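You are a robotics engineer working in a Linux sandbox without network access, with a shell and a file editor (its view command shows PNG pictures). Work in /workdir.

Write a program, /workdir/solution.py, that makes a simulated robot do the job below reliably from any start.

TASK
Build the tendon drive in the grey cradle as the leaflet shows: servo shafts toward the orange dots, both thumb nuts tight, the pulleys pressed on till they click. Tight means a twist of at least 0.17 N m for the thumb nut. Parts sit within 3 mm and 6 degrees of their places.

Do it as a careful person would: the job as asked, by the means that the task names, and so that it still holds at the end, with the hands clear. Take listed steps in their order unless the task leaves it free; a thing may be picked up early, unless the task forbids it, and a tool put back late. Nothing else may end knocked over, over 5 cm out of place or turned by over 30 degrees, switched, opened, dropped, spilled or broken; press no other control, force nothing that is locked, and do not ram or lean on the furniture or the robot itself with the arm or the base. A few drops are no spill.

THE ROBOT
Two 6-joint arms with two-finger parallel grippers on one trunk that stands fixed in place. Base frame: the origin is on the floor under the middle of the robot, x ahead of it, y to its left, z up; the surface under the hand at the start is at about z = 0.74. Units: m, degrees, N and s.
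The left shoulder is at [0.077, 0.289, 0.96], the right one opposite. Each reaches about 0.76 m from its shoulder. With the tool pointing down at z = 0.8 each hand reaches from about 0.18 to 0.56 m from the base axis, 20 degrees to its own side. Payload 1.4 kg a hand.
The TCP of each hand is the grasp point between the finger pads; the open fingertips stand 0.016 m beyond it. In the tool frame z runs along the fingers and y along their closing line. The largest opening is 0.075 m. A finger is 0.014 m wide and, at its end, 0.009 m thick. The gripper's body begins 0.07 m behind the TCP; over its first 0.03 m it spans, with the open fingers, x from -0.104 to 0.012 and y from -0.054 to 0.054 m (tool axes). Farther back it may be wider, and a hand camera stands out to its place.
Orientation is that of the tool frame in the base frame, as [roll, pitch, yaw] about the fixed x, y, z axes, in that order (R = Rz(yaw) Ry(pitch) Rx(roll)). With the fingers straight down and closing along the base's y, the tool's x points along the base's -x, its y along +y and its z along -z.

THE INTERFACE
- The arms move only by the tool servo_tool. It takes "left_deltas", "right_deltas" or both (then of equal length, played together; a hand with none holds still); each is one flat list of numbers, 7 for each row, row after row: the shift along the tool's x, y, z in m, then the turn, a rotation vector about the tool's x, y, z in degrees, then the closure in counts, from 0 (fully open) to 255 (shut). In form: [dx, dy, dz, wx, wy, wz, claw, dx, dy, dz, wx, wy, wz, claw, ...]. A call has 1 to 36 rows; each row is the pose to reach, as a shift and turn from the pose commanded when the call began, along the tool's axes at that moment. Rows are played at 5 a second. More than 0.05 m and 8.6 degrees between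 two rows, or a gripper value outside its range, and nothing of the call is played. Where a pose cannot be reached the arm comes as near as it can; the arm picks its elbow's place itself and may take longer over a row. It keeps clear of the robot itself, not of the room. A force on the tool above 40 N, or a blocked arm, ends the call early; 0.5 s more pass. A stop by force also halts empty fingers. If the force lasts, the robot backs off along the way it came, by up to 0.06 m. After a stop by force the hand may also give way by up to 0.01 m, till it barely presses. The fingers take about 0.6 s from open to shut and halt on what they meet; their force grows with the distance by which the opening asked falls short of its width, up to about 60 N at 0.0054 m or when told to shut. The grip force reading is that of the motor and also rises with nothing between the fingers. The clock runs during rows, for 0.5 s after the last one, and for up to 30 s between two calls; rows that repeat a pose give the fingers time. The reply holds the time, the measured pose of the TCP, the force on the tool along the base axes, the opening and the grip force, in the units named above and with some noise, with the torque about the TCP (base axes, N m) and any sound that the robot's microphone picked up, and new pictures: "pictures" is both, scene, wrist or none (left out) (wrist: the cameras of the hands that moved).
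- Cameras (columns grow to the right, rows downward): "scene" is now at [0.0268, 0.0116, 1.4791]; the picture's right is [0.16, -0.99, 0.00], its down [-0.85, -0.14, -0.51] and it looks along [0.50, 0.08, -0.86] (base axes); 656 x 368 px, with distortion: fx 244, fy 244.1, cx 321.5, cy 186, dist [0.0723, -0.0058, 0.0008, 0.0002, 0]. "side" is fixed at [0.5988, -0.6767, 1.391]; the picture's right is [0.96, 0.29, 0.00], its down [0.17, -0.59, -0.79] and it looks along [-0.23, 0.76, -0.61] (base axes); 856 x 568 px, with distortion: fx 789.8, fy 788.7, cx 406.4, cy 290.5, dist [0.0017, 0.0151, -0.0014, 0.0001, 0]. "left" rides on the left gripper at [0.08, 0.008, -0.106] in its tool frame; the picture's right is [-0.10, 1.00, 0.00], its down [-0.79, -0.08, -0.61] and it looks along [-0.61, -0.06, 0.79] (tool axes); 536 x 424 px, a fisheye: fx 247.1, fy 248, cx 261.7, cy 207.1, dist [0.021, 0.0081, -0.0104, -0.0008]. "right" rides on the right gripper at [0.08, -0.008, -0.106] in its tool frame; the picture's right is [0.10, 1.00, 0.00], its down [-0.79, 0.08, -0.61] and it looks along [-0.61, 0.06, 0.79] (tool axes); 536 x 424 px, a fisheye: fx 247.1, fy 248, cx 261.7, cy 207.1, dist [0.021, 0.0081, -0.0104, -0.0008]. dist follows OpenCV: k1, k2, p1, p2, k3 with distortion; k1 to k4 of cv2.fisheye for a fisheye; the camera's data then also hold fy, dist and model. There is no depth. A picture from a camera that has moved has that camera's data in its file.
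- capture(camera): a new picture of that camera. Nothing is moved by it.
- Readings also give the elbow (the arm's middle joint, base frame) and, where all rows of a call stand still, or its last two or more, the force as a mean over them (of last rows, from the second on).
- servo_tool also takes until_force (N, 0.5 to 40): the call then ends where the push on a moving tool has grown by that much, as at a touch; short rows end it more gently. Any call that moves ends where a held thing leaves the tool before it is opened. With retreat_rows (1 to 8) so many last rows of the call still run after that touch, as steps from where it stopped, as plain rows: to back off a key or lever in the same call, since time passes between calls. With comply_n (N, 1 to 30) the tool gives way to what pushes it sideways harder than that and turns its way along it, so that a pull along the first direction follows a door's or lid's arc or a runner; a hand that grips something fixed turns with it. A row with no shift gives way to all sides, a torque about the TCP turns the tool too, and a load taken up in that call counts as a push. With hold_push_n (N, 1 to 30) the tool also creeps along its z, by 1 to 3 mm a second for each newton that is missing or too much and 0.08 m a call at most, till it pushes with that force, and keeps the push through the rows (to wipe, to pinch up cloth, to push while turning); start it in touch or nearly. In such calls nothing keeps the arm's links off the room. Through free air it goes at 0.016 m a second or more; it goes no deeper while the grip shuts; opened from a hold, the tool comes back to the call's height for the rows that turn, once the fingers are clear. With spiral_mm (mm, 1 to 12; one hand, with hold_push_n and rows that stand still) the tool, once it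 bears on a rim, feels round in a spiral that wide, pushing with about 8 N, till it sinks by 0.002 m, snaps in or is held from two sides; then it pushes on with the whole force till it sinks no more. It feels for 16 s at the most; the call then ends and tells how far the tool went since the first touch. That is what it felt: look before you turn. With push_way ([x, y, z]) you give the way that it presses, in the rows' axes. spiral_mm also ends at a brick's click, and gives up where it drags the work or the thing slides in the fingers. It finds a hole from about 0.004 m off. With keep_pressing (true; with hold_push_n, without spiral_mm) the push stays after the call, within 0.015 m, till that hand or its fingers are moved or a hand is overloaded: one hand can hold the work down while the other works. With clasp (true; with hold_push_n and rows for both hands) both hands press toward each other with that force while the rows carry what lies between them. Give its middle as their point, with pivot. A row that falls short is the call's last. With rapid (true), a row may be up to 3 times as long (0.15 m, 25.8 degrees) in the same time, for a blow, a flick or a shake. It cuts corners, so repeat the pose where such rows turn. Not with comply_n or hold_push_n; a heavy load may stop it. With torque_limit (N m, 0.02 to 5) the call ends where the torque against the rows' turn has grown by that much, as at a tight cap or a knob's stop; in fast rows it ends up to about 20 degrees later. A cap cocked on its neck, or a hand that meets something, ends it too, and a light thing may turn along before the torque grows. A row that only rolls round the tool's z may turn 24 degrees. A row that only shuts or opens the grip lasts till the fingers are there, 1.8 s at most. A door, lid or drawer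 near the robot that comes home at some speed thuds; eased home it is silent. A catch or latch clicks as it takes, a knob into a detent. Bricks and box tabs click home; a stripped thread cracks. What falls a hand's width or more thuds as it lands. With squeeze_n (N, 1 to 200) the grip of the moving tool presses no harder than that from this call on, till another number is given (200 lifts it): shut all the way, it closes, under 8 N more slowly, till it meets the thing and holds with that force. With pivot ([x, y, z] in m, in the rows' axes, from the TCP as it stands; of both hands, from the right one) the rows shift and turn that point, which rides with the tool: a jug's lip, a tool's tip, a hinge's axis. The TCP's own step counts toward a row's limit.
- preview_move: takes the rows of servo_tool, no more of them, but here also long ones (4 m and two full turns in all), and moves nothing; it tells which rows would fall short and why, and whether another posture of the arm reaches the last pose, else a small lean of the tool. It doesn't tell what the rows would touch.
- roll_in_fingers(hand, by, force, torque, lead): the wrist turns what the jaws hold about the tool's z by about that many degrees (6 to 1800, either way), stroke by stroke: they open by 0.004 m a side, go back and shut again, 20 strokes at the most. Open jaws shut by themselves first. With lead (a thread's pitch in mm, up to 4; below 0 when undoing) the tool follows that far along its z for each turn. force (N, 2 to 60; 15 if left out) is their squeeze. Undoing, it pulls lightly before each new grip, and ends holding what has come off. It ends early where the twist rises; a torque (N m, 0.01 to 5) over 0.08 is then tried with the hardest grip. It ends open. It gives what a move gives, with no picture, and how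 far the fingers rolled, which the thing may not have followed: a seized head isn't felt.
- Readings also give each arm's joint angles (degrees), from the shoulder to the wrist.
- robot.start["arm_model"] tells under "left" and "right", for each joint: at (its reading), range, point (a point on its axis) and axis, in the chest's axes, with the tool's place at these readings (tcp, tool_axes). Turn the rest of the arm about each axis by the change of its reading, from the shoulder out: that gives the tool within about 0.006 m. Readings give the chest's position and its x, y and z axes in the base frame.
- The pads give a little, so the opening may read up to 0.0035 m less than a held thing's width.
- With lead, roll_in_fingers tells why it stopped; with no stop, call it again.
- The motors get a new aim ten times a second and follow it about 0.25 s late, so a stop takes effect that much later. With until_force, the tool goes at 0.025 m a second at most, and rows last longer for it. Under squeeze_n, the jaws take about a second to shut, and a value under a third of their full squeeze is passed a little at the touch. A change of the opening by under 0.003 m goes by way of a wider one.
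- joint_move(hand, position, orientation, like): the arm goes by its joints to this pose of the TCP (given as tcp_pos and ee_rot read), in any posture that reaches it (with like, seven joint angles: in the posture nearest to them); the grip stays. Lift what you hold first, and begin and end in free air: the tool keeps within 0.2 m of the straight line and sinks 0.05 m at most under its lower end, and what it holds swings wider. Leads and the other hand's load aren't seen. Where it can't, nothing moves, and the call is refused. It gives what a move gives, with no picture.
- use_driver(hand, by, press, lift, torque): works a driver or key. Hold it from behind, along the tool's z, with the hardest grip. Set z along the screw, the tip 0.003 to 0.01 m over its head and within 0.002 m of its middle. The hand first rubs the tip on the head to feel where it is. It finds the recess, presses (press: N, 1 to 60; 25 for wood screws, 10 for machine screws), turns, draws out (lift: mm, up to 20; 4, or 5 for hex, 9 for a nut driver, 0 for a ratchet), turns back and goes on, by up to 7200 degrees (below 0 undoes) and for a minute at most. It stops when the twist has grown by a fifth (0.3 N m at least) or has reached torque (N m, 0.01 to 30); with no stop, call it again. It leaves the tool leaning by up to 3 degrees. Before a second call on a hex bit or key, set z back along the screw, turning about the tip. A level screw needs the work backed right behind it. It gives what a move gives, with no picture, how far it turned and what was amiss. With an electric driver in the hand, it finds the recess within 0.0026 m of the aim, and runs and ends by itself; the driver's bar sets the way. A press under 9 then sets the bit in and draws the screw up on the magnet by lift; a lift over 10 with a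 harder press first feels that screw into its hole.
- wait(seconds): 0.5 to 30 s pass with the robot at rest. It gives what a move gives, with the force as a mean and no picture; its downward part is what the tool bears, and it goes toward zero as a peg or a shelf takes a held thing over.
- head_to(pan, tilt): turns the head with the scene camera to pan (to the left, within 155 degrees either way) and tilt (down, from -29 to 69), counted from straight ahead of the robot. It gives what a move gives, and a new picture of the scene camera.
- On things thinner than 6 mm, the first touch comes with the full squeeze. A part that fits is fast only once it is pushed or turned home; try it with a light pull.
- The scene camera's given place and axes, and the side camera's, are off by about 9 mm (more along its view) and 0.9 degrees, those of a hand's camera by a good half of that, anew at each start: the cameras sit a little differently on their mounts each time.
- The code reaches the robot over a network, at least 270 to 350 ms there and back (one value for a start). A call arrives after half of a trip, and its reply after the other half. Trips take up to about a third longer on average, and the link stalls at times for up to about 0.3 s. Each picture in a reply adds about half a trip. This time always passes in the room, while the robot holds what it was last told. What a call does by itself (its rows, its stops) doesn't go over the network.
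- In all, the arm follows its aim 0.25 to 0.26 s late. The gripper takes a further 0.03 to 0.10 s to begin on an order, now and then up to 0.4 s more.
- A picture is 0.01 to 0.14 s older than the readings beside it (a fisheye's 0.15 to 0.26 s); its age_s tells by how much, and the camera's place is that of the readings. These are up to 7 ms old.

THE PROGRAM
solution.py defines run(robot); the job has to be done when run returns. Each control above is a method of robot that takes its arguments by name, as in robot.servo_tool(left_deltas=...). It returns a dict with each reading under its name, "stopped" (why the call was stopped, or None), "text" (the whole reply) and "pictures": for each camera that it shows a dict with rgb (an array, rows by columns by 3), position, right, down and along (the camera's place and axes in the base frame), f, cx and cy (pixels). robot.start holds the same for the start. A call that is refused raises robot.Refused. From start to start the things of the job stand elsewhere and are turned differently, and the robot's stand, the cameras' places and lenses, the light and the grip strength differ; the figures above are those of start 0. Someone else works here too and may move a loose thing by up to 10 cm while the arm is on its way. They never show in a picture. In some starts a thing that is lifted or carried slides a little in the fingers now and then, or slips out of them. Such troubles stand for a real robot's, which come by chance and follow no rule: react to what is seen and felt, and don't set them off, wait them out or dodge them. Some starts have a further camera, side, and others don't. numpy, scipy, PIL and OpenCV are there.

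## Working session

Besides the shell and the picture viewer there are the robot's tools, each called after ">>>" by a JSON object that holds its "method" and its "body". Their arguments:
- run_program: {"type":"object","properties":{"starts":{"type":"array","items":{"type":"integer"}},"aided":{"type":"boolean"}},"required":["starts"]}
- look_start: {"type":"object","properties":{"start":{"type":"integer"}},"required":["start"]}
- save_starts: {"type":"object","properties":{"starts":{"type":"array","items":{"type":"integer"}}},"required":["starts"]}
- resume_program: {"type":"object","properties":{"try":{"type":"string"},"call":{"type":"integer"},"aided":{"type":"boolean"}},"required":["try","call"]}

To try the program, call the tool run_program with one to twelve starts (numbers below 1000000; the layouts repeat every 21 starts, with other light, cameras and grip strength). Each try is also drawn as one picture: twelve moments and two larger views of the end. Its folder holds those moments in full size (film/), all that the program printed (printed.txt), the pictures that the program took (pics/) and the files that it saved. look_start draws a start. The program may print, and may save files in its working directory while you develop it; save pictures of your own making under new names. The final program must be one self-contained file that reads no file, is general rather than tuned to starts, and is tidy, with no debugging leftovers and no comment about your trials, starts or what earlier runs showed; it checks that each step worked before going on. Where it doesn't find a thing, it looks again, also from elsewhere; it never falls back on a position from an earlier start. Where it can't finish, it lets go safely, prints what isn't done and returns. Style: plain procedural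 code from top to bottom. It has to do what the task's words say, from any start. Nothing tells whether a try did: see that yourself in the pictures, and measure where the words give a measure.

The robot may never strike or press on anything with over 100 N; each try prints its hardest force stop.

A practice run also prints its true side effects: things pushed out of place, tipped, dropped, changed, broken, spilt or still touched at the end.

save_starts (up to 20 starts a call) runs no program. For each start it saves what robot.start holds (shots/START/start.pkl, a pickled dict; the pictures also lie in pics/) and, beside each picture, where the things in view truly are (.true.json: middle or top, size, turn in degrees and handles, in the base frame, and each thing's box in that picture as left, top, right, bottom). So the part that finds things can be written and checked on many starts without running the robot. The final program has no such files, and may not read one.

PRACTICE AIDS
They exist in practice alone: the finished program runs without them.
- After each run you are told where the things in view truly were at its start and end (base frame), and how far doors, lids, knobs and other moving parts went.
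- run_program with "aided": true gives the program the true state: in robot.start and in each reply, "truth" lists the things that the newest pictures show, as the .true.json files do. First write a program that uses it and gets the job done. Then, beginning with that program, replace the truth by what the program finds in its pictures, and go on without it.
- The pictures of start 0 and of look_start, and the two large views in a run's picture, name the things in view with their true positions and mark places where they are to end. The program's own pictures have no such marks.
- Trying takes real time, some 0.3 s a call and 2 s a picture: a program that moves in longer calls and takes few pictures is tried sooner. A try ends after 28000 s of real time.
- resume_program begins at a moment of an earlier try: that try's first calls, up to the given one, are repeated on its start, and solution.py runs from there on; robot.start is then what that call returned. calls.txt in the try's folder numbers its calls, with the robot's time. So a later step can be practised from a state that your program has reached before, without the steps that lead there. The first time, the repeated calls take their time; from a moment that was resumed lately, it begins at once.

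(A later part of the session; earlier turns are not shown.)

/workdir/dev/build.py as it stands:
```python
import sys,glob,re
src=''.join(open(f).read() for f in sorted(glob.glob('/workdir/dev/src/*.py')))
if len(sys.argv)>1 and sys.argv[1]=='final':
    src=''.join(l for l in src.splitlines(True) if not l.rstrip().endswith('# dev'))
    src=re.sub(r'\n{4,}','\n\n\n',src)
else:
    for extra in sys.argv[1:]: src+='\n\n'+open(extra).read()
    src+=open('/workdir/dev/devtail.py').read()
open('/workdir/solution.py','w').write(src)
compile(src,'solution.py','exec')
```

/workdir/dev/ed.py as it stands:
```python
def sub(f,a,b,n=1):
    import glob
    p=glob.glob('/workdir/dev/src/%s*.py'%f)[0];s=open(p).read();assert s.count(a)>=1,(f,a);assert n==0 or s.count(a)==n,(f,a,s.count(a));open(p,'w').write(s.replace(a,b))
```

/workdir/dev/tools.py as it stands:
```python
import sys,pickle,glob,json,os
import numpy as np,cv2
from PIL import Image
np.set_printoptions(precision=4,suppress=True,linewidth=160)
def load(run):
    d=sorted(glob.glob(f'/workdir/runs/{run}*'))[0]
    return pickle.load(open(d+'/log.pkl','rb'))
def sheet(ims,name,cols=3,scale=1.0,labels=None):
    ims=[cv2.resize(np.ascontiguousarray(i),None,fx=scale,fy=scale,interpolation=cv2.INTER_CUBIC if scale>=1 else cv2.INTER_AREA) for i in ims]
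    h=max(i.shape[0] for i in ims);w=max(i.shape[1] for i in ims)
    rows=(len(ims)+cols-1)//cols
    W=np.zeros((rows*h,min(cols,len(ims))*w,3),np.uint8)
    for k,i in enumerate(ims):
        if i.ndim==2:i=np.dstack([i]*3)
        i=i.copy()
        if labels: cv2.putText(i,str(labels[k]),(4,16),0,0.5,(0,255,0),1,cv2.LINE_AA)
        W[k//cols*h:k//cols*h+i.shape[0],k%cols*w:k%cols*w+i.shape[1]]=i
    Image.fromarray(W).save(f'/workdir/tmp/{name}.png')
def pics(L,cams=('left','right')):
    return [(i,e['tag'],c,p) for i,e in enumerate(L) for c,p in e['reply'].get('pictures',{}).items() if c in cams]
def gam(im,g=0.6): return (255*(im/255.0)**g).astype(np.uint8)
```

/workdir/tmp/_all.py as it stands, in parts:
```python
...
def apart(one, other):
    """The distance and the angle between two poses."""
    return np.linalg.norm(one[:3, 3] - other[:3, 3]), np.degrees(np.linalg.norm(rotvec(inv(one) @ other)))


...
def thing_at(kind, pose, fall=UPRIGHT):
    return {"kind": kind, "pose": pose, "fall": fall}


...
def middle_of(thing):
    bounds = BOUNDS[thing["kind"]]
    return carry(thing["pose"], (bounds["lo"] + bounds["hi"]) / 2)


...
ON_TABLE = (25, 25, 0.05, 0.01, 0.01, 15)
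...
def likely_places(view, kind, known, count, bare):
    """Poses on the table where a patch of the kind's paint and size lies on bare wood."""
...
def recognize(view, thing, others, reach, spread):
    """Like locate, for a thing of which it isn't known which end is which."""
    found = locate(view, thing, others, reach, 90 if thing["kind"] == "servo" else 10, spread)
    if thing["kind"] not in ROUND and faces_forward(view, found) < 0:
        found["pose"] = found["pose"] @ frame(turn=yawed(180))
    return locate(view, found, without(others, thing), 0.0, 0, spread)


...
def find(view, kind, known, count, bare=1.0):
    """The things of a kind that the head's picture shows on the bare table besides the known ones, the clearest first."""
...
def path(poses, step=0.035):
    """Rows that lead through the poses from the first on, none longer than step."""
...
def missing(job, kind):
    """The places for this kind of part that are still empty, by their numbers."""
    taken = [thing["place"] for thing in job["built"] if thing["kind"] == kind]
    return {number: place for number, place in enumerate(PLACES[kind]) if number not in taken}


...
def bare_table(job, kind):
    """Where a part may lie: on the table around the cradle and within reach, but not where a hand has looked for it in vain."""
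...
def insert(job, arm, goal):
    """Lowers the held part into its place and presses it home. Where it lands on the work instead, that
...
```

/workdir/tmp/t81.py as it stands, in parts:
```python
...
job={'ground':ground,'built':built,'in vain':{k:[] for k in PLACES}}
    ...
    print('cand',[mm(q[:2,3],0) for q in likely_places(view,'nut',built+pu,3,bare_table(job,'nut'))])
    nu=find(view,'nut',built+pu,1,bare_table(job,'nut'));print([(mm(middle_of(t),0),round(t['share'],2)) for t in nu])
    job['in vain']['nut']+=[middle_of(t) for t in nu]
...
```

```bash
cd /workdir; cat dev/src/1_geometry.py dev/src/2_shapes.py dev/src/5_arms.py
```

```text
"""Builds the tendon drive in its cradle: three servos, the clamp plate, two thumb nuts, three pulleys.

The head camera finds the parts. The hand cameras measure them by fitting their shapes to the edges in the
picture, and the same fits of the cradle tell how far the arms' joints lie from their readings.
Lengths are in m and angles in degrees; shapes are given in mm.
"""
import functools
import itertools
import re

import cv2
import numpy as np
from scipy.optimize import least_squares
from scipy.spatial.transform import Rotation

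TABLE = 0.74
UP = np.array([0.0, 0.0, 1.0])
SIDE = {"left": 1.0, "right": -1.0}


# ---------------------------------------------------------------- poses and the arms' geometry

def rot(vector):
    return cv2.Rodrigues(np.asarray(vector, float))[0]


def rotvec(pose):
    return Rotation.from_matrix(pose[..., :3, :3]).as_rotvec()


def frame(position=(0, 0, 0), turn=np.eye(3)):
    pose = np.eye(4)
    pose[:3, :3] = turn
    pose[:3, 3] = position
    return pose


def inv(pose):
    return np.linalg.inv(pose)


def carry(pose, points):
    return np.asarray(points) @ pose[:3, :3].T + pose[:3, 3]


def yawed(degrees):
    return rot(UP * np.radians(degrees))


def yaw_of(pose):
    return np.degrees(np.arctan2(pose[1, 0], pose[0, 0]))


def raised(pose, height):
    return frame(UP * height) @ pose


def spun(pose, point, degrees):
    """The pose turned about the upright line through a point."""
    return frame(point, yawed(degrees)) @ frame(-np.asarray(point)) @ pose


def apart(one, other):
    """The distance and the angle between two poses."""
    return np.linalg.norm(one[:3, 3] - other[:3, 3]), np.degrees(np.linalg.norm(rotvec(inv(one) @ other)))


def between(one, other, share):
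    return frame(one[:3, 3] + share * (other - one)[:3, 3], one[:3, :3] @ rot(share * rotvec(inv(one) @ other)))


def tool_turn(heading, tilt, roll=0.0):
    """Fingers down, the camera behind them as seen along heading, the tips leaning ahead by tilt."""
    return yawed(heading) @ rot([np.radians(roll), 0, 0]) @ rot([0, -np.radians(tilt), 0]) @ np.diag([-1.0, 1.0, -1.0])


def shoulder_of(hand):
    return np.array([0.06, 0.3 * SIDE[hand], 0.96])


UPPER_ARM, FOREARM, ELBOW_STRAIGHT = 0.264, 0.25224, 13.76
LOW = np.array([-100.0, -85.0, ELBOW_STRAIGHT + 7, -85.0, 12.0, -115.0])
HIGH = np.array([100.0, 115.0, 165.0, 85.5, 168.0, 115.0])


def joints_for(hand, pose):
    """The six joint angles for a tool pose, or for a stack of them; out of reach, the elbow comes out straight."""
    side, x, z = SIDE[hand], pose[..., :3, 0], pose[..., :3, 2]
    wrist = pose[..., :3, 3] - 0.044 * x - 0.1663 * z - shoulder_of(hand)
    swing = np.arctan2(wrist[..., 1], wrist[..., 0])
    out = np.stack([np.cos(swing), np.sin(swing), 0 * swing], -1)
    across = np.cross(UP, out)
    ahead = np.cross(z, across)
    ahead /= np.linalg.norm(ahead, axis=-1, keepdims=True) + 1e-12
    bend = wrist - 0.074 * np.cross(across, ahead)
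    far, high = (bend * out).sum(-1) - 0.02, bend[..., 2]
    elbow = np.arccos(np.clip((far ** 2 + high ** 2 - UPPER_ARM ** 2 - FOREARM ** 2) / (2 * UPPER_ARM * FOREARM), -1, 1))
    shoulder = np.arctan2(far, high) - np.arctan2(FOREARM * np.sin(elbow), UPPER_ARM + FOREARM * np.cos(elbow))
    elbow = elbow + np.radians(ELBOW_STRAIGHT)
    pitch = np.arctan2(-ahead[..., 2], (ahead * out).sum(-1)) - shoulder - elbow + np.pi
    lean = np.pi / 2 + side * np.arcsin(np.clip((z * across).sum(-1), -1, 1))
    roll = side * np.arctan2((np.cross(ahead, x) * z).sum(-1), -(ahead * x).sum(-1))
    return np.degrees(np.stack([-side * swing, shoulder, elbow, pitch, lean, roll], -1))


def pose_at(hand, joints):
    side = SIDE[hand]
    swing, shoulder, elbow, pitch, lean, roll = np.radians(joints)
    out = np.array([np.cos(swing), -side * np.sin(swing), 0.0])
    across = np.array([-out[1], out[0], 0.0])
    fore, level = shoulder + elbow - np.radians(ELBOW_STRAIGHT), shoulder + elbow + pitch - np.pi
    bend = 0.02 * out + UPPER_ARM * (np.sin(shoulder) * out + np.cos(shoulder) * UP) + FOREARM * (np.sin(fore) * out + np.cos(fore) * UP)
    ahead, down = np.cos(level) * out - np.sin(level) * UP, -np.sin(level) * out - np.cos(level) * UP
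    z = np.sin(lean) * down - side * np.cos(lean) * across
    x = side * np.sin(roll) * np.cross(z, ahead) - np.cos(roll) * ahead
    return frame(shoulder_of(hand) + bend + 0.074 * down + 0.044 * x + 0.1663 * z, np.column_stack([x, np.cross(z, x), z]))


# ---------------------------------------------------------------- the things' shapes

WOOD, GREY, ORANGE, WHITE, BLACK, BRASS, STEEL = range(7)
TINTS = np.array([[[165, 120, 70], [165, 120, 70]], [[50, 53, 53], [113, 118, 116]], [[95, 35, 8], [205, 105, 42]],
                  [[120, 115, 100], [220, 220, 212]], [[28, 26, 23], [42, 42, 41]], [[110, 65, 12], [200, 175, 75]],
                  [[130, 130, 128], [190, 190, 188]]], float)  # for each paint: upright faces, level faces


def box(x, y, z, paint=BLACK, holes=(), corner=0.0):
    """A box between the given bounds; edges are left out within `corner` of its upright edges."""
    return {"lo": np.array([min(x), min(y), z[0]]) / 1e3, "hi": np.array([max(x), max(y), z[1]]) / 1e3,
            "round": False, "paint": paint, "holes": holes, "corner": corner / 1e3}


def rod(x, y, radius, z, paint=BLACK, holes=()):
    return dict(box((x - radius, x + radius), (y - radius, y + radius), z, paint, holes), round=True)


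POCKETS = ((1, -38), (-1, 0), (1, 38))  # for each pocket: the end that has the dots, and its place along the cradle
STUDS = (-85, 85)
SHAPES = {
    "cradle": [box((-45.7, 45.7), (-99.6, 99.6), (1.1, 6.1), GREY),
               box((-30.9, 30.9), (-59.7, 59.7), (6.1, 23.8), GREY, [box((-20.8, 20.8), (y - 10.7, y + 10.7), (6, 40)) for _, y in POCKETS], 3),
               *[box((-20.8, 20.8), (y - 10.7, y + 10.7), (6, 6.5)) for _, y in POCKETS],
               *[box((-11.7, 11.7), (99.6 * end, 121.8 * end), (0.8, 4.2), GREY) for end in (-1, 1)],
               *[rod(0, y, 7.7, (6.1, 42), GREY) for y in STUDS], *[rod(0, y, 2.2, (42, 59.3), STEEL) for y in STUDS],
               *[rod(38.4 * end, y, 5.6, (6.1, 6.4), ORANGE) for end, y in POCKETS],
               *[rod(26.3 * end, y, 3.05, (23.8, 24.1), ORANGE) for end, y in POCKETS]],
    "servo": [box((-19.5, 19.5), (-9.7, 9.7), (1.2, 37.2)), box((-27, 27), (-9.1, 9.1), (27.8, 29.7)),
              rod(10, 0, 5.8, (37.2, 43)), rod(10, 0, 2.4, (43, 49.4), BRASS)],
    "plate": [box((-23.4, 23.4), (-98.3, 98.3), (0.5, 5), WHITE,
                  [rod(10 * end, y, 7, (-1, 9)) for end, y in POCKETS] + [rod(0, y, 2.95, (-1, 9)) for y in STUDS], 7)],
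    "rest": [box((-29.7, 29.7), (57.6 * end, 66.5 * end), (1.1, 14.2)) for end in (-1, 1)],
    "nut": [rod(0, 0, radius, z, BRASS, [rod(0, 0, 3, (-1, 20))]) for radius, z in ((12.2, (3.3, 13.3)), (7, (0, 3.3)))],
    "pulley": [rod(0, 0, 14.05, (1.4, 14.05), ORANGE), rod(0, 0, 2.9, (13.9, 14.1), STEEL)],
}
ROUND, SMALL = ("nut", "pulley"), ("nut", "pulley", "servo")
REST_HEIGHT = 0.0145
PLACES = {  # where the parts belong, in the cradle's frame and in the leaflet's order
    "servo": [frame([0, y / 1e3, 0.006], yawed(90 - 90 * end)) for end, y in POCKETS],
    "plate": [frame([0, 0, 0.0428])],
    "nut": [frame([0, y / 1e3, 0.0475]) for y in STUDS],
    "pulley": [frame([0.01 * end, y / 1e3, 0.049]) for end, y in POCKETS]}


UPRIGHT, ON_EDGE, UPSIDE_DOWN = (0, 0, 0), (0, 90, 0), (0, 180, 0)  # how a part can lie, as rotation vectors
FALLS = {"servo": [(0, 75, 0), (0, -75, 0), (90, 0, 0), (-90, 0, 0), (0, -156, 0)], "plate": [],
         "nut": [ON_EDGE, UPSIDE_DOWN], "pulley": [ON_EDGE, UPSIDE_DOWN]}


def thing_at(kind, pose, fall=UPRIGHT):
    return {"kind": kind, "pose": pose, "fall": fall}


def without(things, thing):
    return [other for other in things if other is not thing]


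def span(shape, eye, rays):
    """Where the rays enter and leave a shape, and the axes of the faces that they cross there."""
    a, b = (shape["lo"] - eye) / rays, (shape["hi"] - eye) / rays
    near, far = np.minimum(a, b), np.maximum(a, b)
    if shape["round"]:
        off = eye[:2] - (shape["lo"][:2] + shape["hi"][:2]) / 2
        flat, toward = (rays[:, :2] ** 2).sum(1), rays[:, :2] @ off
        square = toward ** 2 - flat * (off @ off - (shape["hi"][0] - shape["lo"][0]) ** 2 / 4)
        root = np.sqrt(np.maximum(square, 0))
        near[:, :2] = ((-toward - root) / flat)[:, None]
        far[:, :2] = np.where(square > 0, (root - toward) / flat, -1.0)[:, None]
    return near.max(1), far.min(1), near.argmax(1), far.argmin(1)


BOUNDS = {kind: {"lo": np.min([shape["lo"] for shape in shapes], 0), "hi": np.max([shape["hi"] for shape in shapes], 0), "round": False}
          for kind, shapes in SHAPES.items()}


def middle_of(thing):
    bounds = BOUNDS[thing["kind"]]
    return carry(thing["pose"], (bounds["lo"] + bounds["hi"]) / 2)


def points_of(thing):
    return carry(thing["pose"], outline(SHAPES[thing["kind"]], np.ones(3), 0.004)[0])


def lying(kind, fall):
    """The pose of a part that has fallen over and rests at the origin."""
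    thing = thing_at(kind, frame(turn=rot(np.radians(fall))))
    return frame(-np.array([*middle_of(thing)[:2], points_of(thing)[:, 2].min()]) * any(fall)) @ thing["pose"]


def cast(things, eye, rays):
    """The depth and the tint's number of what each ray meets first; the table lies behind all."""
    depth, tint = np.full(len(rays), 9.0), np.full(len(rays), 2 * WOOD)
    for thing in things:
        pose = thing["pose"]
        origin, ways = (eye - pose[:3, 3]) @ pose[:3, :3], rays @ pose[:3, :3] + 1e-12
        enter, leave, _, _ = span(BOUNDS[thing["kind"]], origin, ways)
        some = np.flatnonzero((enter < leave) & (leave > 0))
        for shape in SHAPES[thing["kind"]] if len(some) else ():
            enter, leave, axis, _ = span(shape, origin, ways[some])
            for hole in shape["holes"]:
                begin, end, _, wall = span(hole, origin, ways[some])
                through = (begin <= enter) & (enter < end)
                enter, axis = np.where(through, end, enter), np.where(through, wall, axis)
            hit = (enter < leave) & (enter > 0) & (enter < depth[some])
            depth[some[hit]], tint[some[hit]] = enter[hit], 2 * shape["paint"] + (axis[hit] == np.abs(pose[2, :3]).argmax())
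    return depth, tint


def outline(shapes, eye, step):
    """Points on the shapes' edges and on their outlines as seen from eye, with the edges' directions."""
    points, ways, lines = [], [], []
    for solid in shapes:
        for shape in (solid, *solid["holes"]):
            lo, hi = shape["lo"], shape["hi"]
            levels = max(lo[2], solid["lo"][2]), min(hi[2], solid["hi"][2])
            if shape["round"]:
                middle, radius = (lo + hi) / 2, (hi[0] - lo[0]) / 2
                angles = np.linspace(0, 2 * np.pi, max(10, int(2 * np.pi * radius / step)), endpoint=False)
                for z in levels if levels[1] - levels[0] > 0.0006 else levels[1:]:
                    points.append(np.column_stack([middle[0] + radius * np.cos(angles), middle[1] + radius * np.sin(angles), 0 * angles + z]))
                    ways.append(np.column_stack([-np.sin(angles), np.cos(angles), 0 * angles]))
                off = eye[:2] - middle[:2]
                spread = np.arccos(min(1.0, radius / (np.linalg.norm(off) + 1e-9)))
                posts = [middle[:2] + radius * np.array([np.cos(a), np.sin(a)]) for a in np.arctan2(off[1], off[0]) + np.array([-spread, spread])]
            else:
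                posts = [(lo[0], lo[1]), (hi[0], lo[1]), (hi[0], hi[1]), (lo[0], hi[1])]
                lines += [((*posts[k - 1], z), (*posts[k], z), shape["corner"] + 0.0005) for z in levels for k in range(4)]
            if shape is solid and shape["corner"] < 0.001:
                lines += [((*post, levels[0]), (*post, levels[1]), 0.0003) for post in posts]
    for begin, end, margin in lines:
        way = np.subtract(end, begin)
        length = np.linalg.norm(way)
        count = int((length - 2 * margin) / step)
        if count > 0:
            points.append(begin + (margin + (np.arange(count)[:, None] + 0.5) / count * (length - 2 * margin)) * way / length)
            ways.append(np.tile(way / length, (count, 1)))
    return np.vstack(points), np.vstack(ways)



# ---------------------------------------------------------------- moving an arm

FRICTION = np.array([0.12, 0.38, 0.25, 0.28, 0.13, 0.19])  # by how much each joint trails its command
STIFFNESS = np.radians([75, 75, 75, 11, 11, 11])  # N m for each degree
TRAVEL_HEIGHT = TABLE + 0.08


class Setback(Exception):
    """A step has not worked."""


def read_pose(reply, hand):
    return frame(reply[hand + "_tcp_pos"], Rotation.from_euler("xyz", reply[hand + "_ee_rot"], degrees=True).as_matrix())


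def new_arm(robot, hand):
    read = read_pose(robot.start, hand)
    mount = inv(read) @ view_of(robot.start["pictures"][hand])["pose"]
    return {"robot": robot, "hand": hand, "reply": robot.start, "command": read, "opening": 0.075, "offsets": np.zeros(6),
            "trim": np.eye(4), "mount": mount, "load": None, "parked": False, "clicked": False, "failed": [], "free twist": 0.05}


def as_true(arm, read):
    return arm["trim"] @ pose_at(arm["hand"], joints_for(arm["hand"], read) + arm["offsets"])


def as_read(arm, true):
    return pose_at(arm["hand"], joints_for(arm["hand"], inv(arm["trim"]) @ true) - arm["offsets"])


def tool_of(arm):
    return as_true(arm, read_pose(arm["reply"], arm["hand"]))


def aim_of(arm):
    return as_true(arm, arm["command"])


def gap_of(arm):
    return arm["reply"][arm["hand"] + "_finger_gap"]


def load_of(arm):
    """The held part where it is now."""
    return thing_at(arm["load"]["kind"], tool_of(arm) @ arm["load"]["pose"])


def play(arm, poses, **options):
    """Commands the true poses, one to a row. Tells whether a twist ended it; any other stop is a setback."""
    hand, arm["parked"], count = arm["hand"], False, 7 if options.get("rapid") else 20
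    for first in range(0, len(poses), count):
        goals = [as_read(arm, pose) for pose in poses[first:first + count]]
        steps = [inv(arm["command"]) @ goal for goal in goals]
        rows = [float(value) for step in steps for value in (*step[:3, 3], *np.degrees(rotvec(step)), round(255 - 3400 * arm["opening"]))]
        reply = arm["robot"].servo_tool(**{hand + "_deltas": rows}, **options)
        arm.update(reply=reply, command=goals[-1])
        for noise in re.findall(r"\b(snap|pop)\b", reply["text"]):  # a pulley snaps onto its shaft, and pops if it springs off again
            arm["clicked"] = noise == "snap"
            note("    HEARD", noise)  # dev
        if reply["stopped"] or "out of reach" in reply["text"]:
            arm["command"] = read_pose(reply, hand)
            distance, angle = apart(arm["command"], goals[-1])
            note("    SHORT", mm(distance), round(angle, 1), sound(arm)[1:])  # dev
            if "the torque grew" in reply["text"] or "left the tool" in reply["text"] and not arm["load"]:
                return True
            if reply["stopped"] and "blocked" not in reply["text"] or distance > 0.02 or angle > 5:
                raise Setback(f"the {hand} arm did not get there: {reply['stopped'] or 'out of reach'}")
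        if arm["load"] and gap_of(arm) < 0.01:
            raise Setback(f"the {arm['load']['kind']} has slipped out of the fingers")
    return False


def path(poses, step=0.035):
    """Rows that lead through the poses from the first on, none longer than step."""
    rows = []
    for begin, end in zip(poses, poses[1:]):
        distance, angle = apart(begin, end)
        count = int(max(distance / step, angle / 7)) + 1
        rows += [between(begin, end, (k + 1) / count) for k in range(count)]
    return rows


def go(arm, goal, step=0.035):
    play(arm, path([aim_of(arm), goal], step) + [goal])


def hover_over(arm, pose):
    """The pose from which the tool comes down to a given one; a little nearer the shoulder, where that eases the elbow."""
    way = (shoulder_of(arm["hand"]) - pose[:3, 3]) * [1, 1, 0]
    poses = np.array([frame(HOVER * UP + share * way) @ pose for share in np.linspace(0, 0.03, 7)])
    return poses[np.argmin(strain_at(arm, poses) + 0.15 * np.arange(7))]


def rise(arm, height, to_hover=False):
    """Lifts the tool straight up by a height, or as far as the joints allow; then, if told, on to hover."""
    poses = np.array([raised(tool_of(arm), step) for step in np.linspace(0, height, 9)])
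    ends = [poses[np.cumprod(np.isfinite(strain_at(arm, poses[1:]))).sum()]] + [hover_over(arm, poses[0])] * to_hover
    play(arm, path([aim_of(arm), *ends], 0.015) + ends[-1:])


def open_to(arm, opening):
    arm["opening"] = opening
    play(arm, [aim_of(arm)] * 2)


def grip(arm, force):
    arm["opening"] = 0.0
    play(arm, [tool_of(arm)] * 4, squeeze_n=force)


def steer(arm, goal, step=0.02):
    """Goes straight to a pose, commanding each joint as far beyond it as it will trail."""
    now, wanted, aim = (joints_for(arm["hand"], pose) for pose in (tool_of(arm), goal, aim_of(arm)))
    way = np.sign(wanted - now) * (np.abs(wanted - now) > 0.04)
    go(arm, pose_at(arm["hand"], wanted + np.where(way, way * np.clip(way * (aim - now), FRICTION, 5 * FRICTION), aim - now)), step)


def settle(arm, goal, tolerance=0.001):
    """Steers to a pose in free air till the readings agree with it. Where they stay far off, it begins afresh."""
    for count, way_there in enumerate([steer] * 4 + [go, steer, steer, go]):
        way_there(arm, goal)
        distance, angle = apart(tool_of(arm), goal)
        if distance < tolerance and angle < 0.6 or count > 2 and distance < 0.003:
            break
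    note("    settled", count + 1, mm(tool_of(arm)[:3, 3] - goal[:3, 3]), round(angle, 2))  # dev


def bearing(arm, pose, force):
    """The command with which the soft arm, held up at a pose, presses straight down with a force."""
    joints = joints_for(arm["hand"], pose)
    levers = np.array([(pose_at(arm["hand"], joints + step) - pose)[2] @ [*PADS, 1] for step in 0.01 * np.eye(6)]) / np.radians(0.01)
    return pose_at(arm["hand"], joints - force * levers / STIFFNESS)


def lowest_at(arm, pose):
    """The height of the lowest point of the gripper and of what it holds; over the robot's stand, points count as lower."""
    points = gripper_at(pose, 0.075)
    if arm["load"]:
        bounds = BOUNDS[arm["load"]["kind"]]
        points = np.vstack([points, carry(pose @ arm["load"]["pose"], list(itertools.product(*zip(bounds["lo"], bounds["hi"]))))])
    return (points[:, 2] - (points[:, 0] < STAND_FRONT) * (STAND_TOP - TRAVEL_HEIGHT)).min()


def travel(arm, goal):
    """Goes to a pose by the joints, with the shoulder raised as far as it takes to pass over all things."""
    begin, end = joints_for(arm["hand"], aim_of(arm)), joints_for(arm["hand"], goal)
    distance, angle = apart(aim_of(arm), goal)
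    poses = []
    for joints in np.linspace(begin, end, int(max(distance / 0.03, np.abs(end - begin).max() / 6)) + 2) if distance > 0.02 or angle > 12 else ():
        while lowest_at(arm, pose_at(arm["hand"], joints)) < TRAVEL_HEIGHT:
            joints = joints - [0, 0.3, 0, 0, 0, 0]
        poses.append(pose_at(arm["hand"], joints))
    play(arm, path([aim_of(arm), *poses, goal], 0.045) + [goal])


def park(arm):
    """Takes the arm out of the head camera's way."""
    if not arm["parked"]:
        pose = frame([0.27, 0.3 * SIDE[arm["hand"]], 1.14], tool_turn(0, 38))
        arm["trim"] = np.eye(4)
        travel(arm, as_true(arm, pose))
        turn = Rotation.from_matrix(pose[:3, :3]).as_euler("xyz", degrees=True)
        arm["reply"] = arm["robot"].joint_move(hand=arm["hand"], position=pose[:3, 3].tolist(), orientation=turn.tolist(),
                                               like=list(arm["reply"][arm["hand"] + "_joint angles"]))
        arm["command"], arm["parked"] = pose, True


def look(arm):
    """A picture from the hand's camera, placed where that truly is."""
    play(arm, [aim_of(arm)], pictures="wrist")
    view = dict(view_of(arm["reply"]["pictures"][arm["hand"]]), pose=tool_of(arm) @ arm["mount"], gap=gap_of(arm))
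    hide_fingers(view, arm["mount"], view["gap"])
    return view


def look_at_work(job, arm):
    """A picture of the cradle, by which the arm's readings are trimmed."""
    view, cradle = look(arm), job["built"][0]
    others = job["built"] + job["loose"] + ([load_of(arm)] if arm["load"] else [])
    about = frame([*tool_of(arm)[:2, 3], TABLE + 0.03])
    seen = fit([view], cradle, others, about, (2, 2, 2, 0.5, 0.5, 0.5), WIDE_RADII)
    change = inv(about) @ cradle["pose"] @ inv(seen["pose"]) @ about  # dev
    note("    work", round(seen["share"], 2), mm(change[:3, 3]), np.round(np.degrees(rotvec(change)), 1))  # dev
    if seen["share"] > 0.4:
        arm["trim"] = cradle["pose"] @ inv(seen["pose"]) @ arm["trim"]
    return dict(view, pose=tool_of(arm) @ arm["mount"])


def make_way(job, arm=None):
    """Parks all arms but the given one."""
    for other in without(job["arms"], arm):
        park(other)


def viewpoints(job, arm, point, distance):
    """Tool poses from which the camera sees a point, from the rightmost heading to the leftmost, each as steep as can be."""
    outward, poses = np.degrees(np.arctan2(*(point - shoulder_of(arm["hand"]))[1::-1])), []
    relief = reliefs_of(job["ground"], [])[-1]
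    for heading in outward + np.arange(-60, 61, 10):
        choices = [frame(point - distance * turn[:, 2], turn) for turn in (tool_turn(heading, tilt) for tilt in range(5, 56, 5))]
        choices = np.array([raised(pose, max(0, TRAVEL_HEIGHT + 0.01 - lowest_at(arm, pose))) for pose in choices])
        points = gripper_at(choices, 0.075)
        free = (points[..., 2] - TABLE > pixels_at(relief, cells_of(points))).all(-1)
        poses += list(choices[free & (strain_at(arm, choices) < 2.5)][:1])
    return poses


def look_at(job, point, arm, like):
    """A picture of a point from nearby; if it can be, by the given arm and with the tool turned like a given pose."""
    for distance, arm in itertools.product((0.1, 0.17, 0.26), [arm] + without(job["arms"], arm)):
        poses = viewpoints(job, arm, point, distance)
        if poses:
            make_way(job, arm)
            arm["opening"] = 0.06
            travel(arm, min(poses, key=lambda pose: apart(pose, like)[1]))
            return look(arm)
    return None
```

```bash
cd /workdir; cat > tmp/e90.py <<'EOF'
import sys; sys.path.insert(0,'/workdir/dev')
from ed import sub
sub('3', '''def find(view, kind, known, count, bare=1.0):
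    """The things of a kind that the head's picture shows on the bare table besides the known ones, the clearest first."""
    found = [recognize(view, thing_at(kind, pose), known, 0.016, ON_TABLE) for pose in likely_places(view, kind, known, count + 2, bare)]
    kept = []
    for thing in sorted(found, key=lambda thing: -thing["share"]):
        if all(apart(thing["pose"], other["pose"])[0] > 0.018 for other in kept):
            kept.append(thing)
''', '''def find(view, kind, known, count, bare=1.0, in_vain=()):
    """The things of a kind that the head's picture shows on the bare table besides the known ones, the clearest first.
    None is taken to be at a point where it has been sought in vain."""
    found = [recognize(view, thing_at(kind, pose), known, 0.016, ON_TABLE) for pose in likely_places(view, kind, known, count + 2, bare)]
    kept = []
    for thing in sorted(found, key=lambda thing: -thing["share"]):
        if all(np.linalg.norm((middle_of(thing) - point)[:2]) > 0.018 for point in [*in_vain, *map(middle_of, kept)]):
            kept.append(thing)
''')
sub('6', '''        for thing in find(view, kind, job["built"] + loose, len(missing(job, kind)), bare_table(job, kind)) if missing(job, kind) else ():
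''', '''        count = len(missing(job, kind))
        for thing in find(view, kind, job["built"] + loose, count, bare_table(job, kind), job["in vain"][kind]) if count else ():
''')
EOF
python3 tmp/e90.py; python3 dev/build.py; sed -i "s/nu=find(view,'nut',built+pu,1,bare_table(job,'nut'))/nu=find(view,'nut',built+pu,1,bare_table(job,'nut'),job['in vain']['nut'])/" tmp/t81.py; python3 tmp/t81.py; ls runs | tail -30; ls runs/041_start221; cat runs/041_start221/printed.txt | head -30
```

```text
{'position': [0.0322, 0.0001, 1.4837], 'right': [0.0017, -1.0, 0.0], 'down': [-0.8289, -0.0014, -0.5594], 'along': [0.5594, 0.001, -0.8289], 'f': 233.7, 'cx': 321.5, 'cy': 186.0, 'fy': 233.8, 'dist': [0.0723, -0.0058, 0.0008, 0.0002, 0], 'model': 'radial', 'age_s': 0.026}
0.3552360069913785 [0.527  0.1566 0.74  ]
[([518.0, -48.0, 748.0], np.float64(0.78)), ([556.0, 315.0, 748.0], np.float64(0.64)), ([406.0, 121.0, 748.0], np.float64(0.58))]
cand [[540.0, 304.0], [396.0, 120.0], [572.0, 228.0]]
[([549.0, 314.0, 747.0], np.float64(0.96))]
cand [[396.0, 120.0], [536.0, 304.0], [572.0, 228.0]]
[([399.0, 123.0, 747.0], np.float64(0.84))]
cand [[536.0, 304.0], [572.0, 228.0], [556.0, 224.0]]
[([576.0, 228.0, 747.0], 0.0)]
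039_start194
039_start196
039_start197
039_start200
039_start205
039_start207
040_start208
040_start209
040_start210
040_start211
040_start212
040_start213
040_start214
040_start215
040_start216
040_start217
040_start218
040_start219
041_start220
041_start221
041_start222
041_start223
041_start224
041_start225
041_start226
041_start227
041_start228
041_start229
041_start230
041_start231
calls.txt
film
film.png
pics
printed.txt
solution.py
the left arm did not get there: stopped in row 15 (left hand): the held thing left the tool; the commanded pose is now the measured one
the nut is not where it was
the nut is not where it was
the nut is not where it was
the nut is not where it was
the nut is not where it was
the nut is not where it was
the nut is not where it was
Not done: 1 x nut, 3 x pulley
```

```bash
cd /workdir; grep -n -i -E "left the tool|thud" runs/041_start221/calls.txt | head; sed -n 395,425p runs/041_start221/calls.txt | cut -c1-260; cat dev/lib.py | head -80
```

```text
395 896.8 s servo_tool
396 900.9 s servo_tool
397 901.9 s joint_move
398 903.2 s head_to
399 911.6 s servo_tool
400 912.7 s servo_tool
401 916.1 s servo_tool
402 917.1 s servo_tool
403 921.4 s servo_tool
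404 922.4 s servo_tool
405 928.0 s servo_tool
406 929.5 s servo_tool
407 930.5 s servo_tool
408 942.8 s servo_tool
409 944.0 s servo_tool
410 945.0 s servo_tool
411 946.5 s servo_tool
412 948.1 s servo_tool
413 953.1 s servo_tool
414 955.7 s servo_tool
415 956.7 s joint_move
416 958.0 s head_to
417 965.1 s servo_tool
418 966.1 s servo_tool
419 970.7 s servo_tool
420 971.7 s servo_tool
421 975.7 s servo_tool
422 976.7 s servo_tool
423 982.4 s servo_tool
424 983.8 s servo_tool
425 984.8 s servo_tool
from tools import *
import time
def source(upto=9):
    out=''
    for f in sorted(glob.glob('/workdir/dev/src/*.py')):
        if int(os.path.basename(f)[0])<=upto: out+=open(f).read()
    return out.replace('#SHAPES#',open('/workdir/dev/shapes_param.py').read()+'SHAPES={k:make_shapes(k,p) for k,p in PAR.items()}\n')
open('/workdir/tmp/_all.py','w').write(source())
exec(compile(source(),'/workdir/tmp/_all.py','exec'))
CP={0:(.436,0),1:(.486,.05),2:(.436,0),3:(.486,0),4:(.486,.05),5:(.436,0),6:(.385,.15),7:(.436,0),8:(.536,0),9:(.486,.05),10:(.436,.15),11:(.486,.15),12:(.486,0),13:(.385,.05),14:(.486,0),15:(.436,.05),16:(.486,0),17:(.436,.10),18:(.385,.10),19:(.385,.05),20:(.436,.10)}
NAMES={'servo':'servo','clamp plate':'plate','tendon pulley':'pulley','thumb nut':'nut','plate rest':'rest'}
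def truth_things(s):
    seen={}
    for f in glob.glob(f'/workdir/shots/{s%21}/pics/*.true.json'):
        for t in json.load(open(f))['things']: seen[(t['name'],tuple(t['centre']))]=t
    out=[thing_at('cradle',frame([*CP[s%21],0.74]))]
    for k in sorted(seen):
        t=seen[k]
        if t['name'] in NAMES:
            b=thing_at(NAMES[t['name']],frame([*t['centre'][:2],0.754 if t['name']=='clamp plate' else 0.74],yawed(t['yaw']+90)));b['true']=b['pose'].copy();out.append(b)
    return out
def overlay(view,things,others=(),scale=3,crop=None,g=0.7,pixels=2.5,at=None):
    im=cv2.resize(gam(np.clip(view['rgb'].astype(np.float32)*0.85,0,255),g),None,fx=scale,fy=scale,interpolation=cv2.INTER_CUBIC);allp=[]
    for b in things:
        own,n,mix,w=edges_of(view,b,list(things)+list(others),pixels)
        uv=project(view,carry(b['pose'],own));allp.append(uv)
        for (u,v),ww in zip((uv+0.5)*scale-0.5,w): cv2.circle(im,(int(u*16),int(v*16)),12,(0,255,0) if ww>0.9 else (0,160,255),-1,cv2.LINE_AA,4)
    if crop is not None:
        allp=np.vstack(allp);c=((allp.min(0)+allp.max(0))/2*scale).astype(int) if len(allp) else np.array([0,0])
        if at is not None: c=(project(view,np.asarray(at))*scale).astype(int)
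        x=int(np.clip(c[0]-crop[0]//2,0,max(0,im.shape[1]-crop[0])));y=int(np.clip(c[1]-crop[1]//2,0,max(0,im.shape[0]-crop[1])))
        im=im[y:y+crop[1],x:x+crop[0]]
    return im
note=lambda *a:print(*a)
show=lambda *a:None
mm=lambda v,d=1:np.round(np.asarray(v)*1e3,d).tolist()
import pickle
def shown(run):
    L=pickle.load(open(glob.glob(f'/workdir/runs/{run}/log.pkl')[0],'rb'));out={}
    for e in L:
        if 'show' in e: out[e['show'][1:]]=e
    return out
def view_from(e):
    p=dict(e['picture'],rgb=cv2.imdecode(e['picture']['rgb'],1));v=dict(view_of(p),**e['view'])
    if 'gap' in v:
        hand=min(e['arms'],key=lambda h:abs(e['arms'][h]['mount'][1,3]-0.008*(1 if p.get('hand','left')=='left' else -1))) if False else None
    return v
def calls(run):
    return {e['call']:e for e in pickle.load(open(glob.glob(f'/workdir/runs/{run}/log.pkl')[0],'rb')) if 'call' in e}
def hand_view(run,name):
    e=shown(run)[name];c=calls(run)[int(name[:3])];hand='left' if 'left_deltas' in c['words'] else 'right'
    v=view_from(e);hide_fingers(v,e['arms'][hand]['mount'],v['gap']);v['tool']=v['pose']@inv(e['arms'][hand]['mount']);return v,e,c
def true_in(e,c,start,cradle):
    """truth things of a reply in my frame"""
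    T=cradle@inv(frame([*CP[start%21],0.74]));out=[]
    for t in c['reply'].get('truth',[]):
        if t['name'] in NAMES and t['name']!='plate rest':
            k=NAMES[t['name']];h={'nut':0.0064,'pulley':0.007,'servo':0.025,'plate':0.0025}[k]
            z=t['centre'][2]-h
            if abs(z-0.74)<0.0012: z=0.74
            out.append(dict(thing_at(k,T@frame([*t['centre'][:2],z],yawed(t['yaw']+90))),tilt=t['tilt']))
    return out
```

View /workdir/runs/041_start221/film.png

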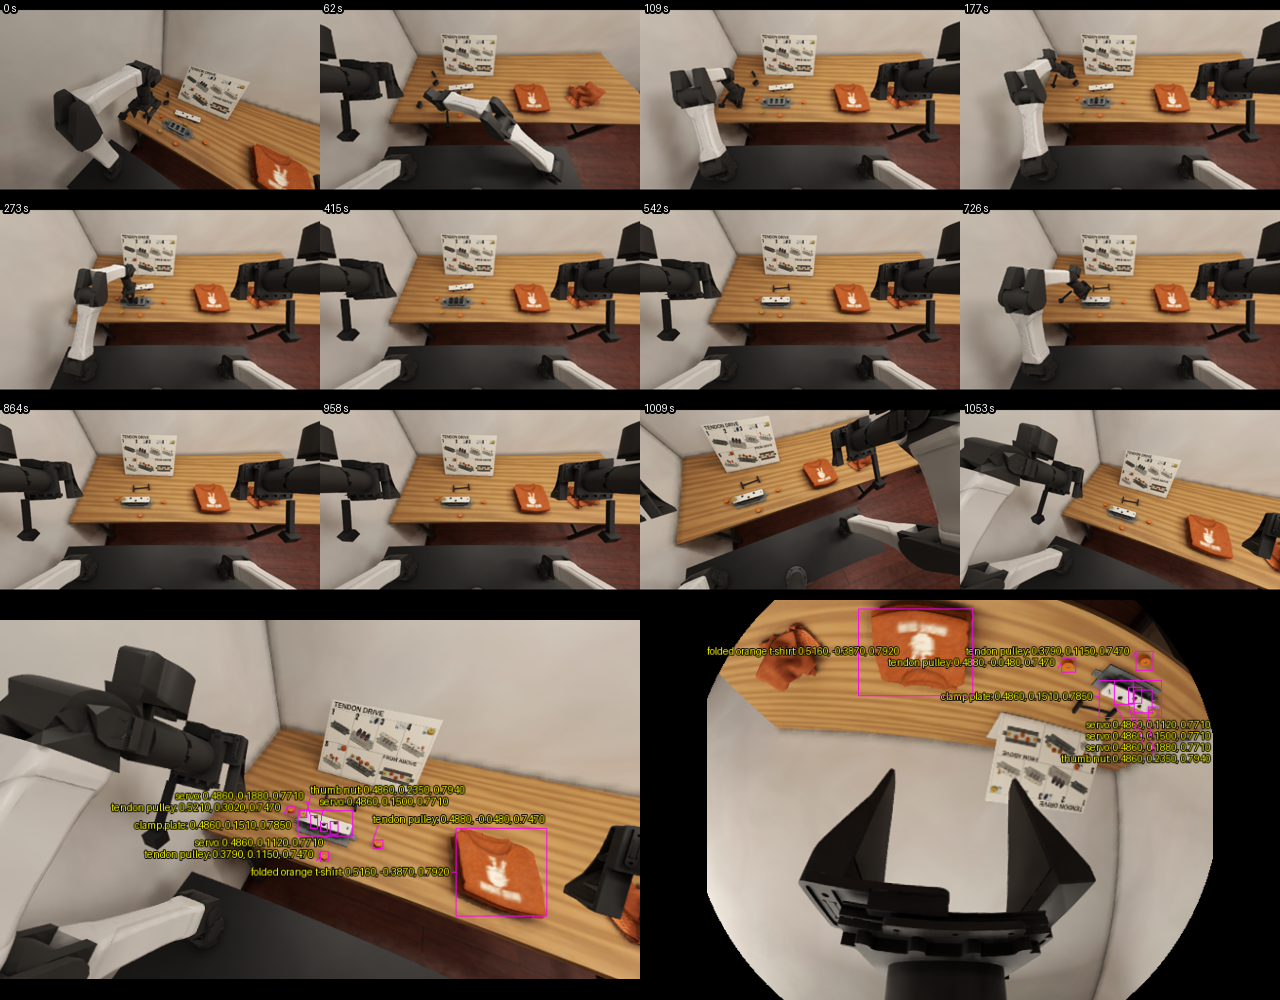

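```bash
cd /workdir; ls runs | awk -F_ '{print $1}' | uniq -c | tail -20; df -h /workdir | tail -1; for d in runs/03[5-9]* runs/04*; do if grep -q -E "left the tool|slipped" $d/printed.txt; then echo $d; grep -E "left the tool|slipped|Not done|built" $d/printed.txt | cut -c1-150; fi; done
```

```text
      6 022
      6 023
      6 024
      1 025
      6 026
      1 027
      6 028
      4 029
     12 030
     12 031
     12 032
     12 033
      1 034
     12 035
     12 036
     10 037
      4 038
     12 039
     12 040
     12 041
/dev/vda        252G   12G   70G  15% /
runs/035_start155
the left arm did not get there: stopped in row 5 (left hand): the held thing left the tool; the commanded pose is now the measured one
The tendon drive is built.
runs/035_start167
the left arm did not get there: stopped in row 5 (left hand): the held thing left the tool; the commanded pose is now the measured one
the left arm did not get there: stopped in row 1 (left hand): the held thing left the tool; the commanded pose is now the measured one
The tendon drive is built.
runs/036_start170
the right arm did not get there: stopped in row 5 (right hand): the held thing left the tool; the commanded pose is now the measured one
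The tendon drive is built.
runs/036_start184
the right arm did not get there: stopped in row 5 (right hand): the held thing left the tool; the commanded pose is now the measured one
The tendon drive is built.
runs/037_start164
the right arm did not get there: stopped in row 5 (right hand): the held thing left the tool; the commanded pose is now the measured one
The tendon drive is built.
runs/037_start167
the left arm did not get there: stopped in row 8 (left hand): the held thing left the tool; the commanded pose is now the measured one
the left arm did not get there: stopped in row 6 (left hand): the held thing left the tool; the commanded pose is now the measured one
the left arm did not get there: stopped in row 5 (left hand): the held thing left the tool; the commanded pose is now the measured one
The tendon drive is built.
runs/037_start188
the right arm did not get there: stopped in row 5 (right hand): the held thing left the tool; the commanded pose is now the measured one
The tendon drive is built.
runs/039_start190
the left arm did not get there: stopped in row 5 (left hand): the held thing left the tool; the commanded pose is now the measured one
The tendon drive is built.
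runs/039_start196
the left arm did not get there: stopped in row 5 (left hand): the held thing left the tool; the commanded pose is now the measured one
the left arm did not get there: stopped in row 12 (left hand): the held thing left the tool; the commanded pose is now the measured one
the servo has slipped out of the fingers
The tendon drive is built.
runs/039_start200
the left arm did not get there: stopped in row 5 (left hand): the held thing left the tool; the commanded pose is now the measured one
the plate has slipped out of the fingers
The tendon drive is built.
runs/040_start217
the left arm did not get there: stopped in row 5 (left hand): the held thing left the tool; the commanded pose is now the measured one
The tendon drive is built.
runs/041_start221
the left arm did not get there: stopped in row 15 (left hand): the held thing left the tool; the commanded pose is now the measured one
Not done: 1 x nut, 3 x pulley
runs/041_start222
the left arm did not get there: stopped in row 5 (left hand): the held thing left the tool; the commanded pose is now the measured one
Not done: 1 x servo, 1 x plate, 2 x nut, 3 x pulley
runs/041_start230
the left arm did not get there: stopped in row 5 (left hand): the held thing left the tool; the commanded pose is now the measured one
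The tendon drive is built.
```

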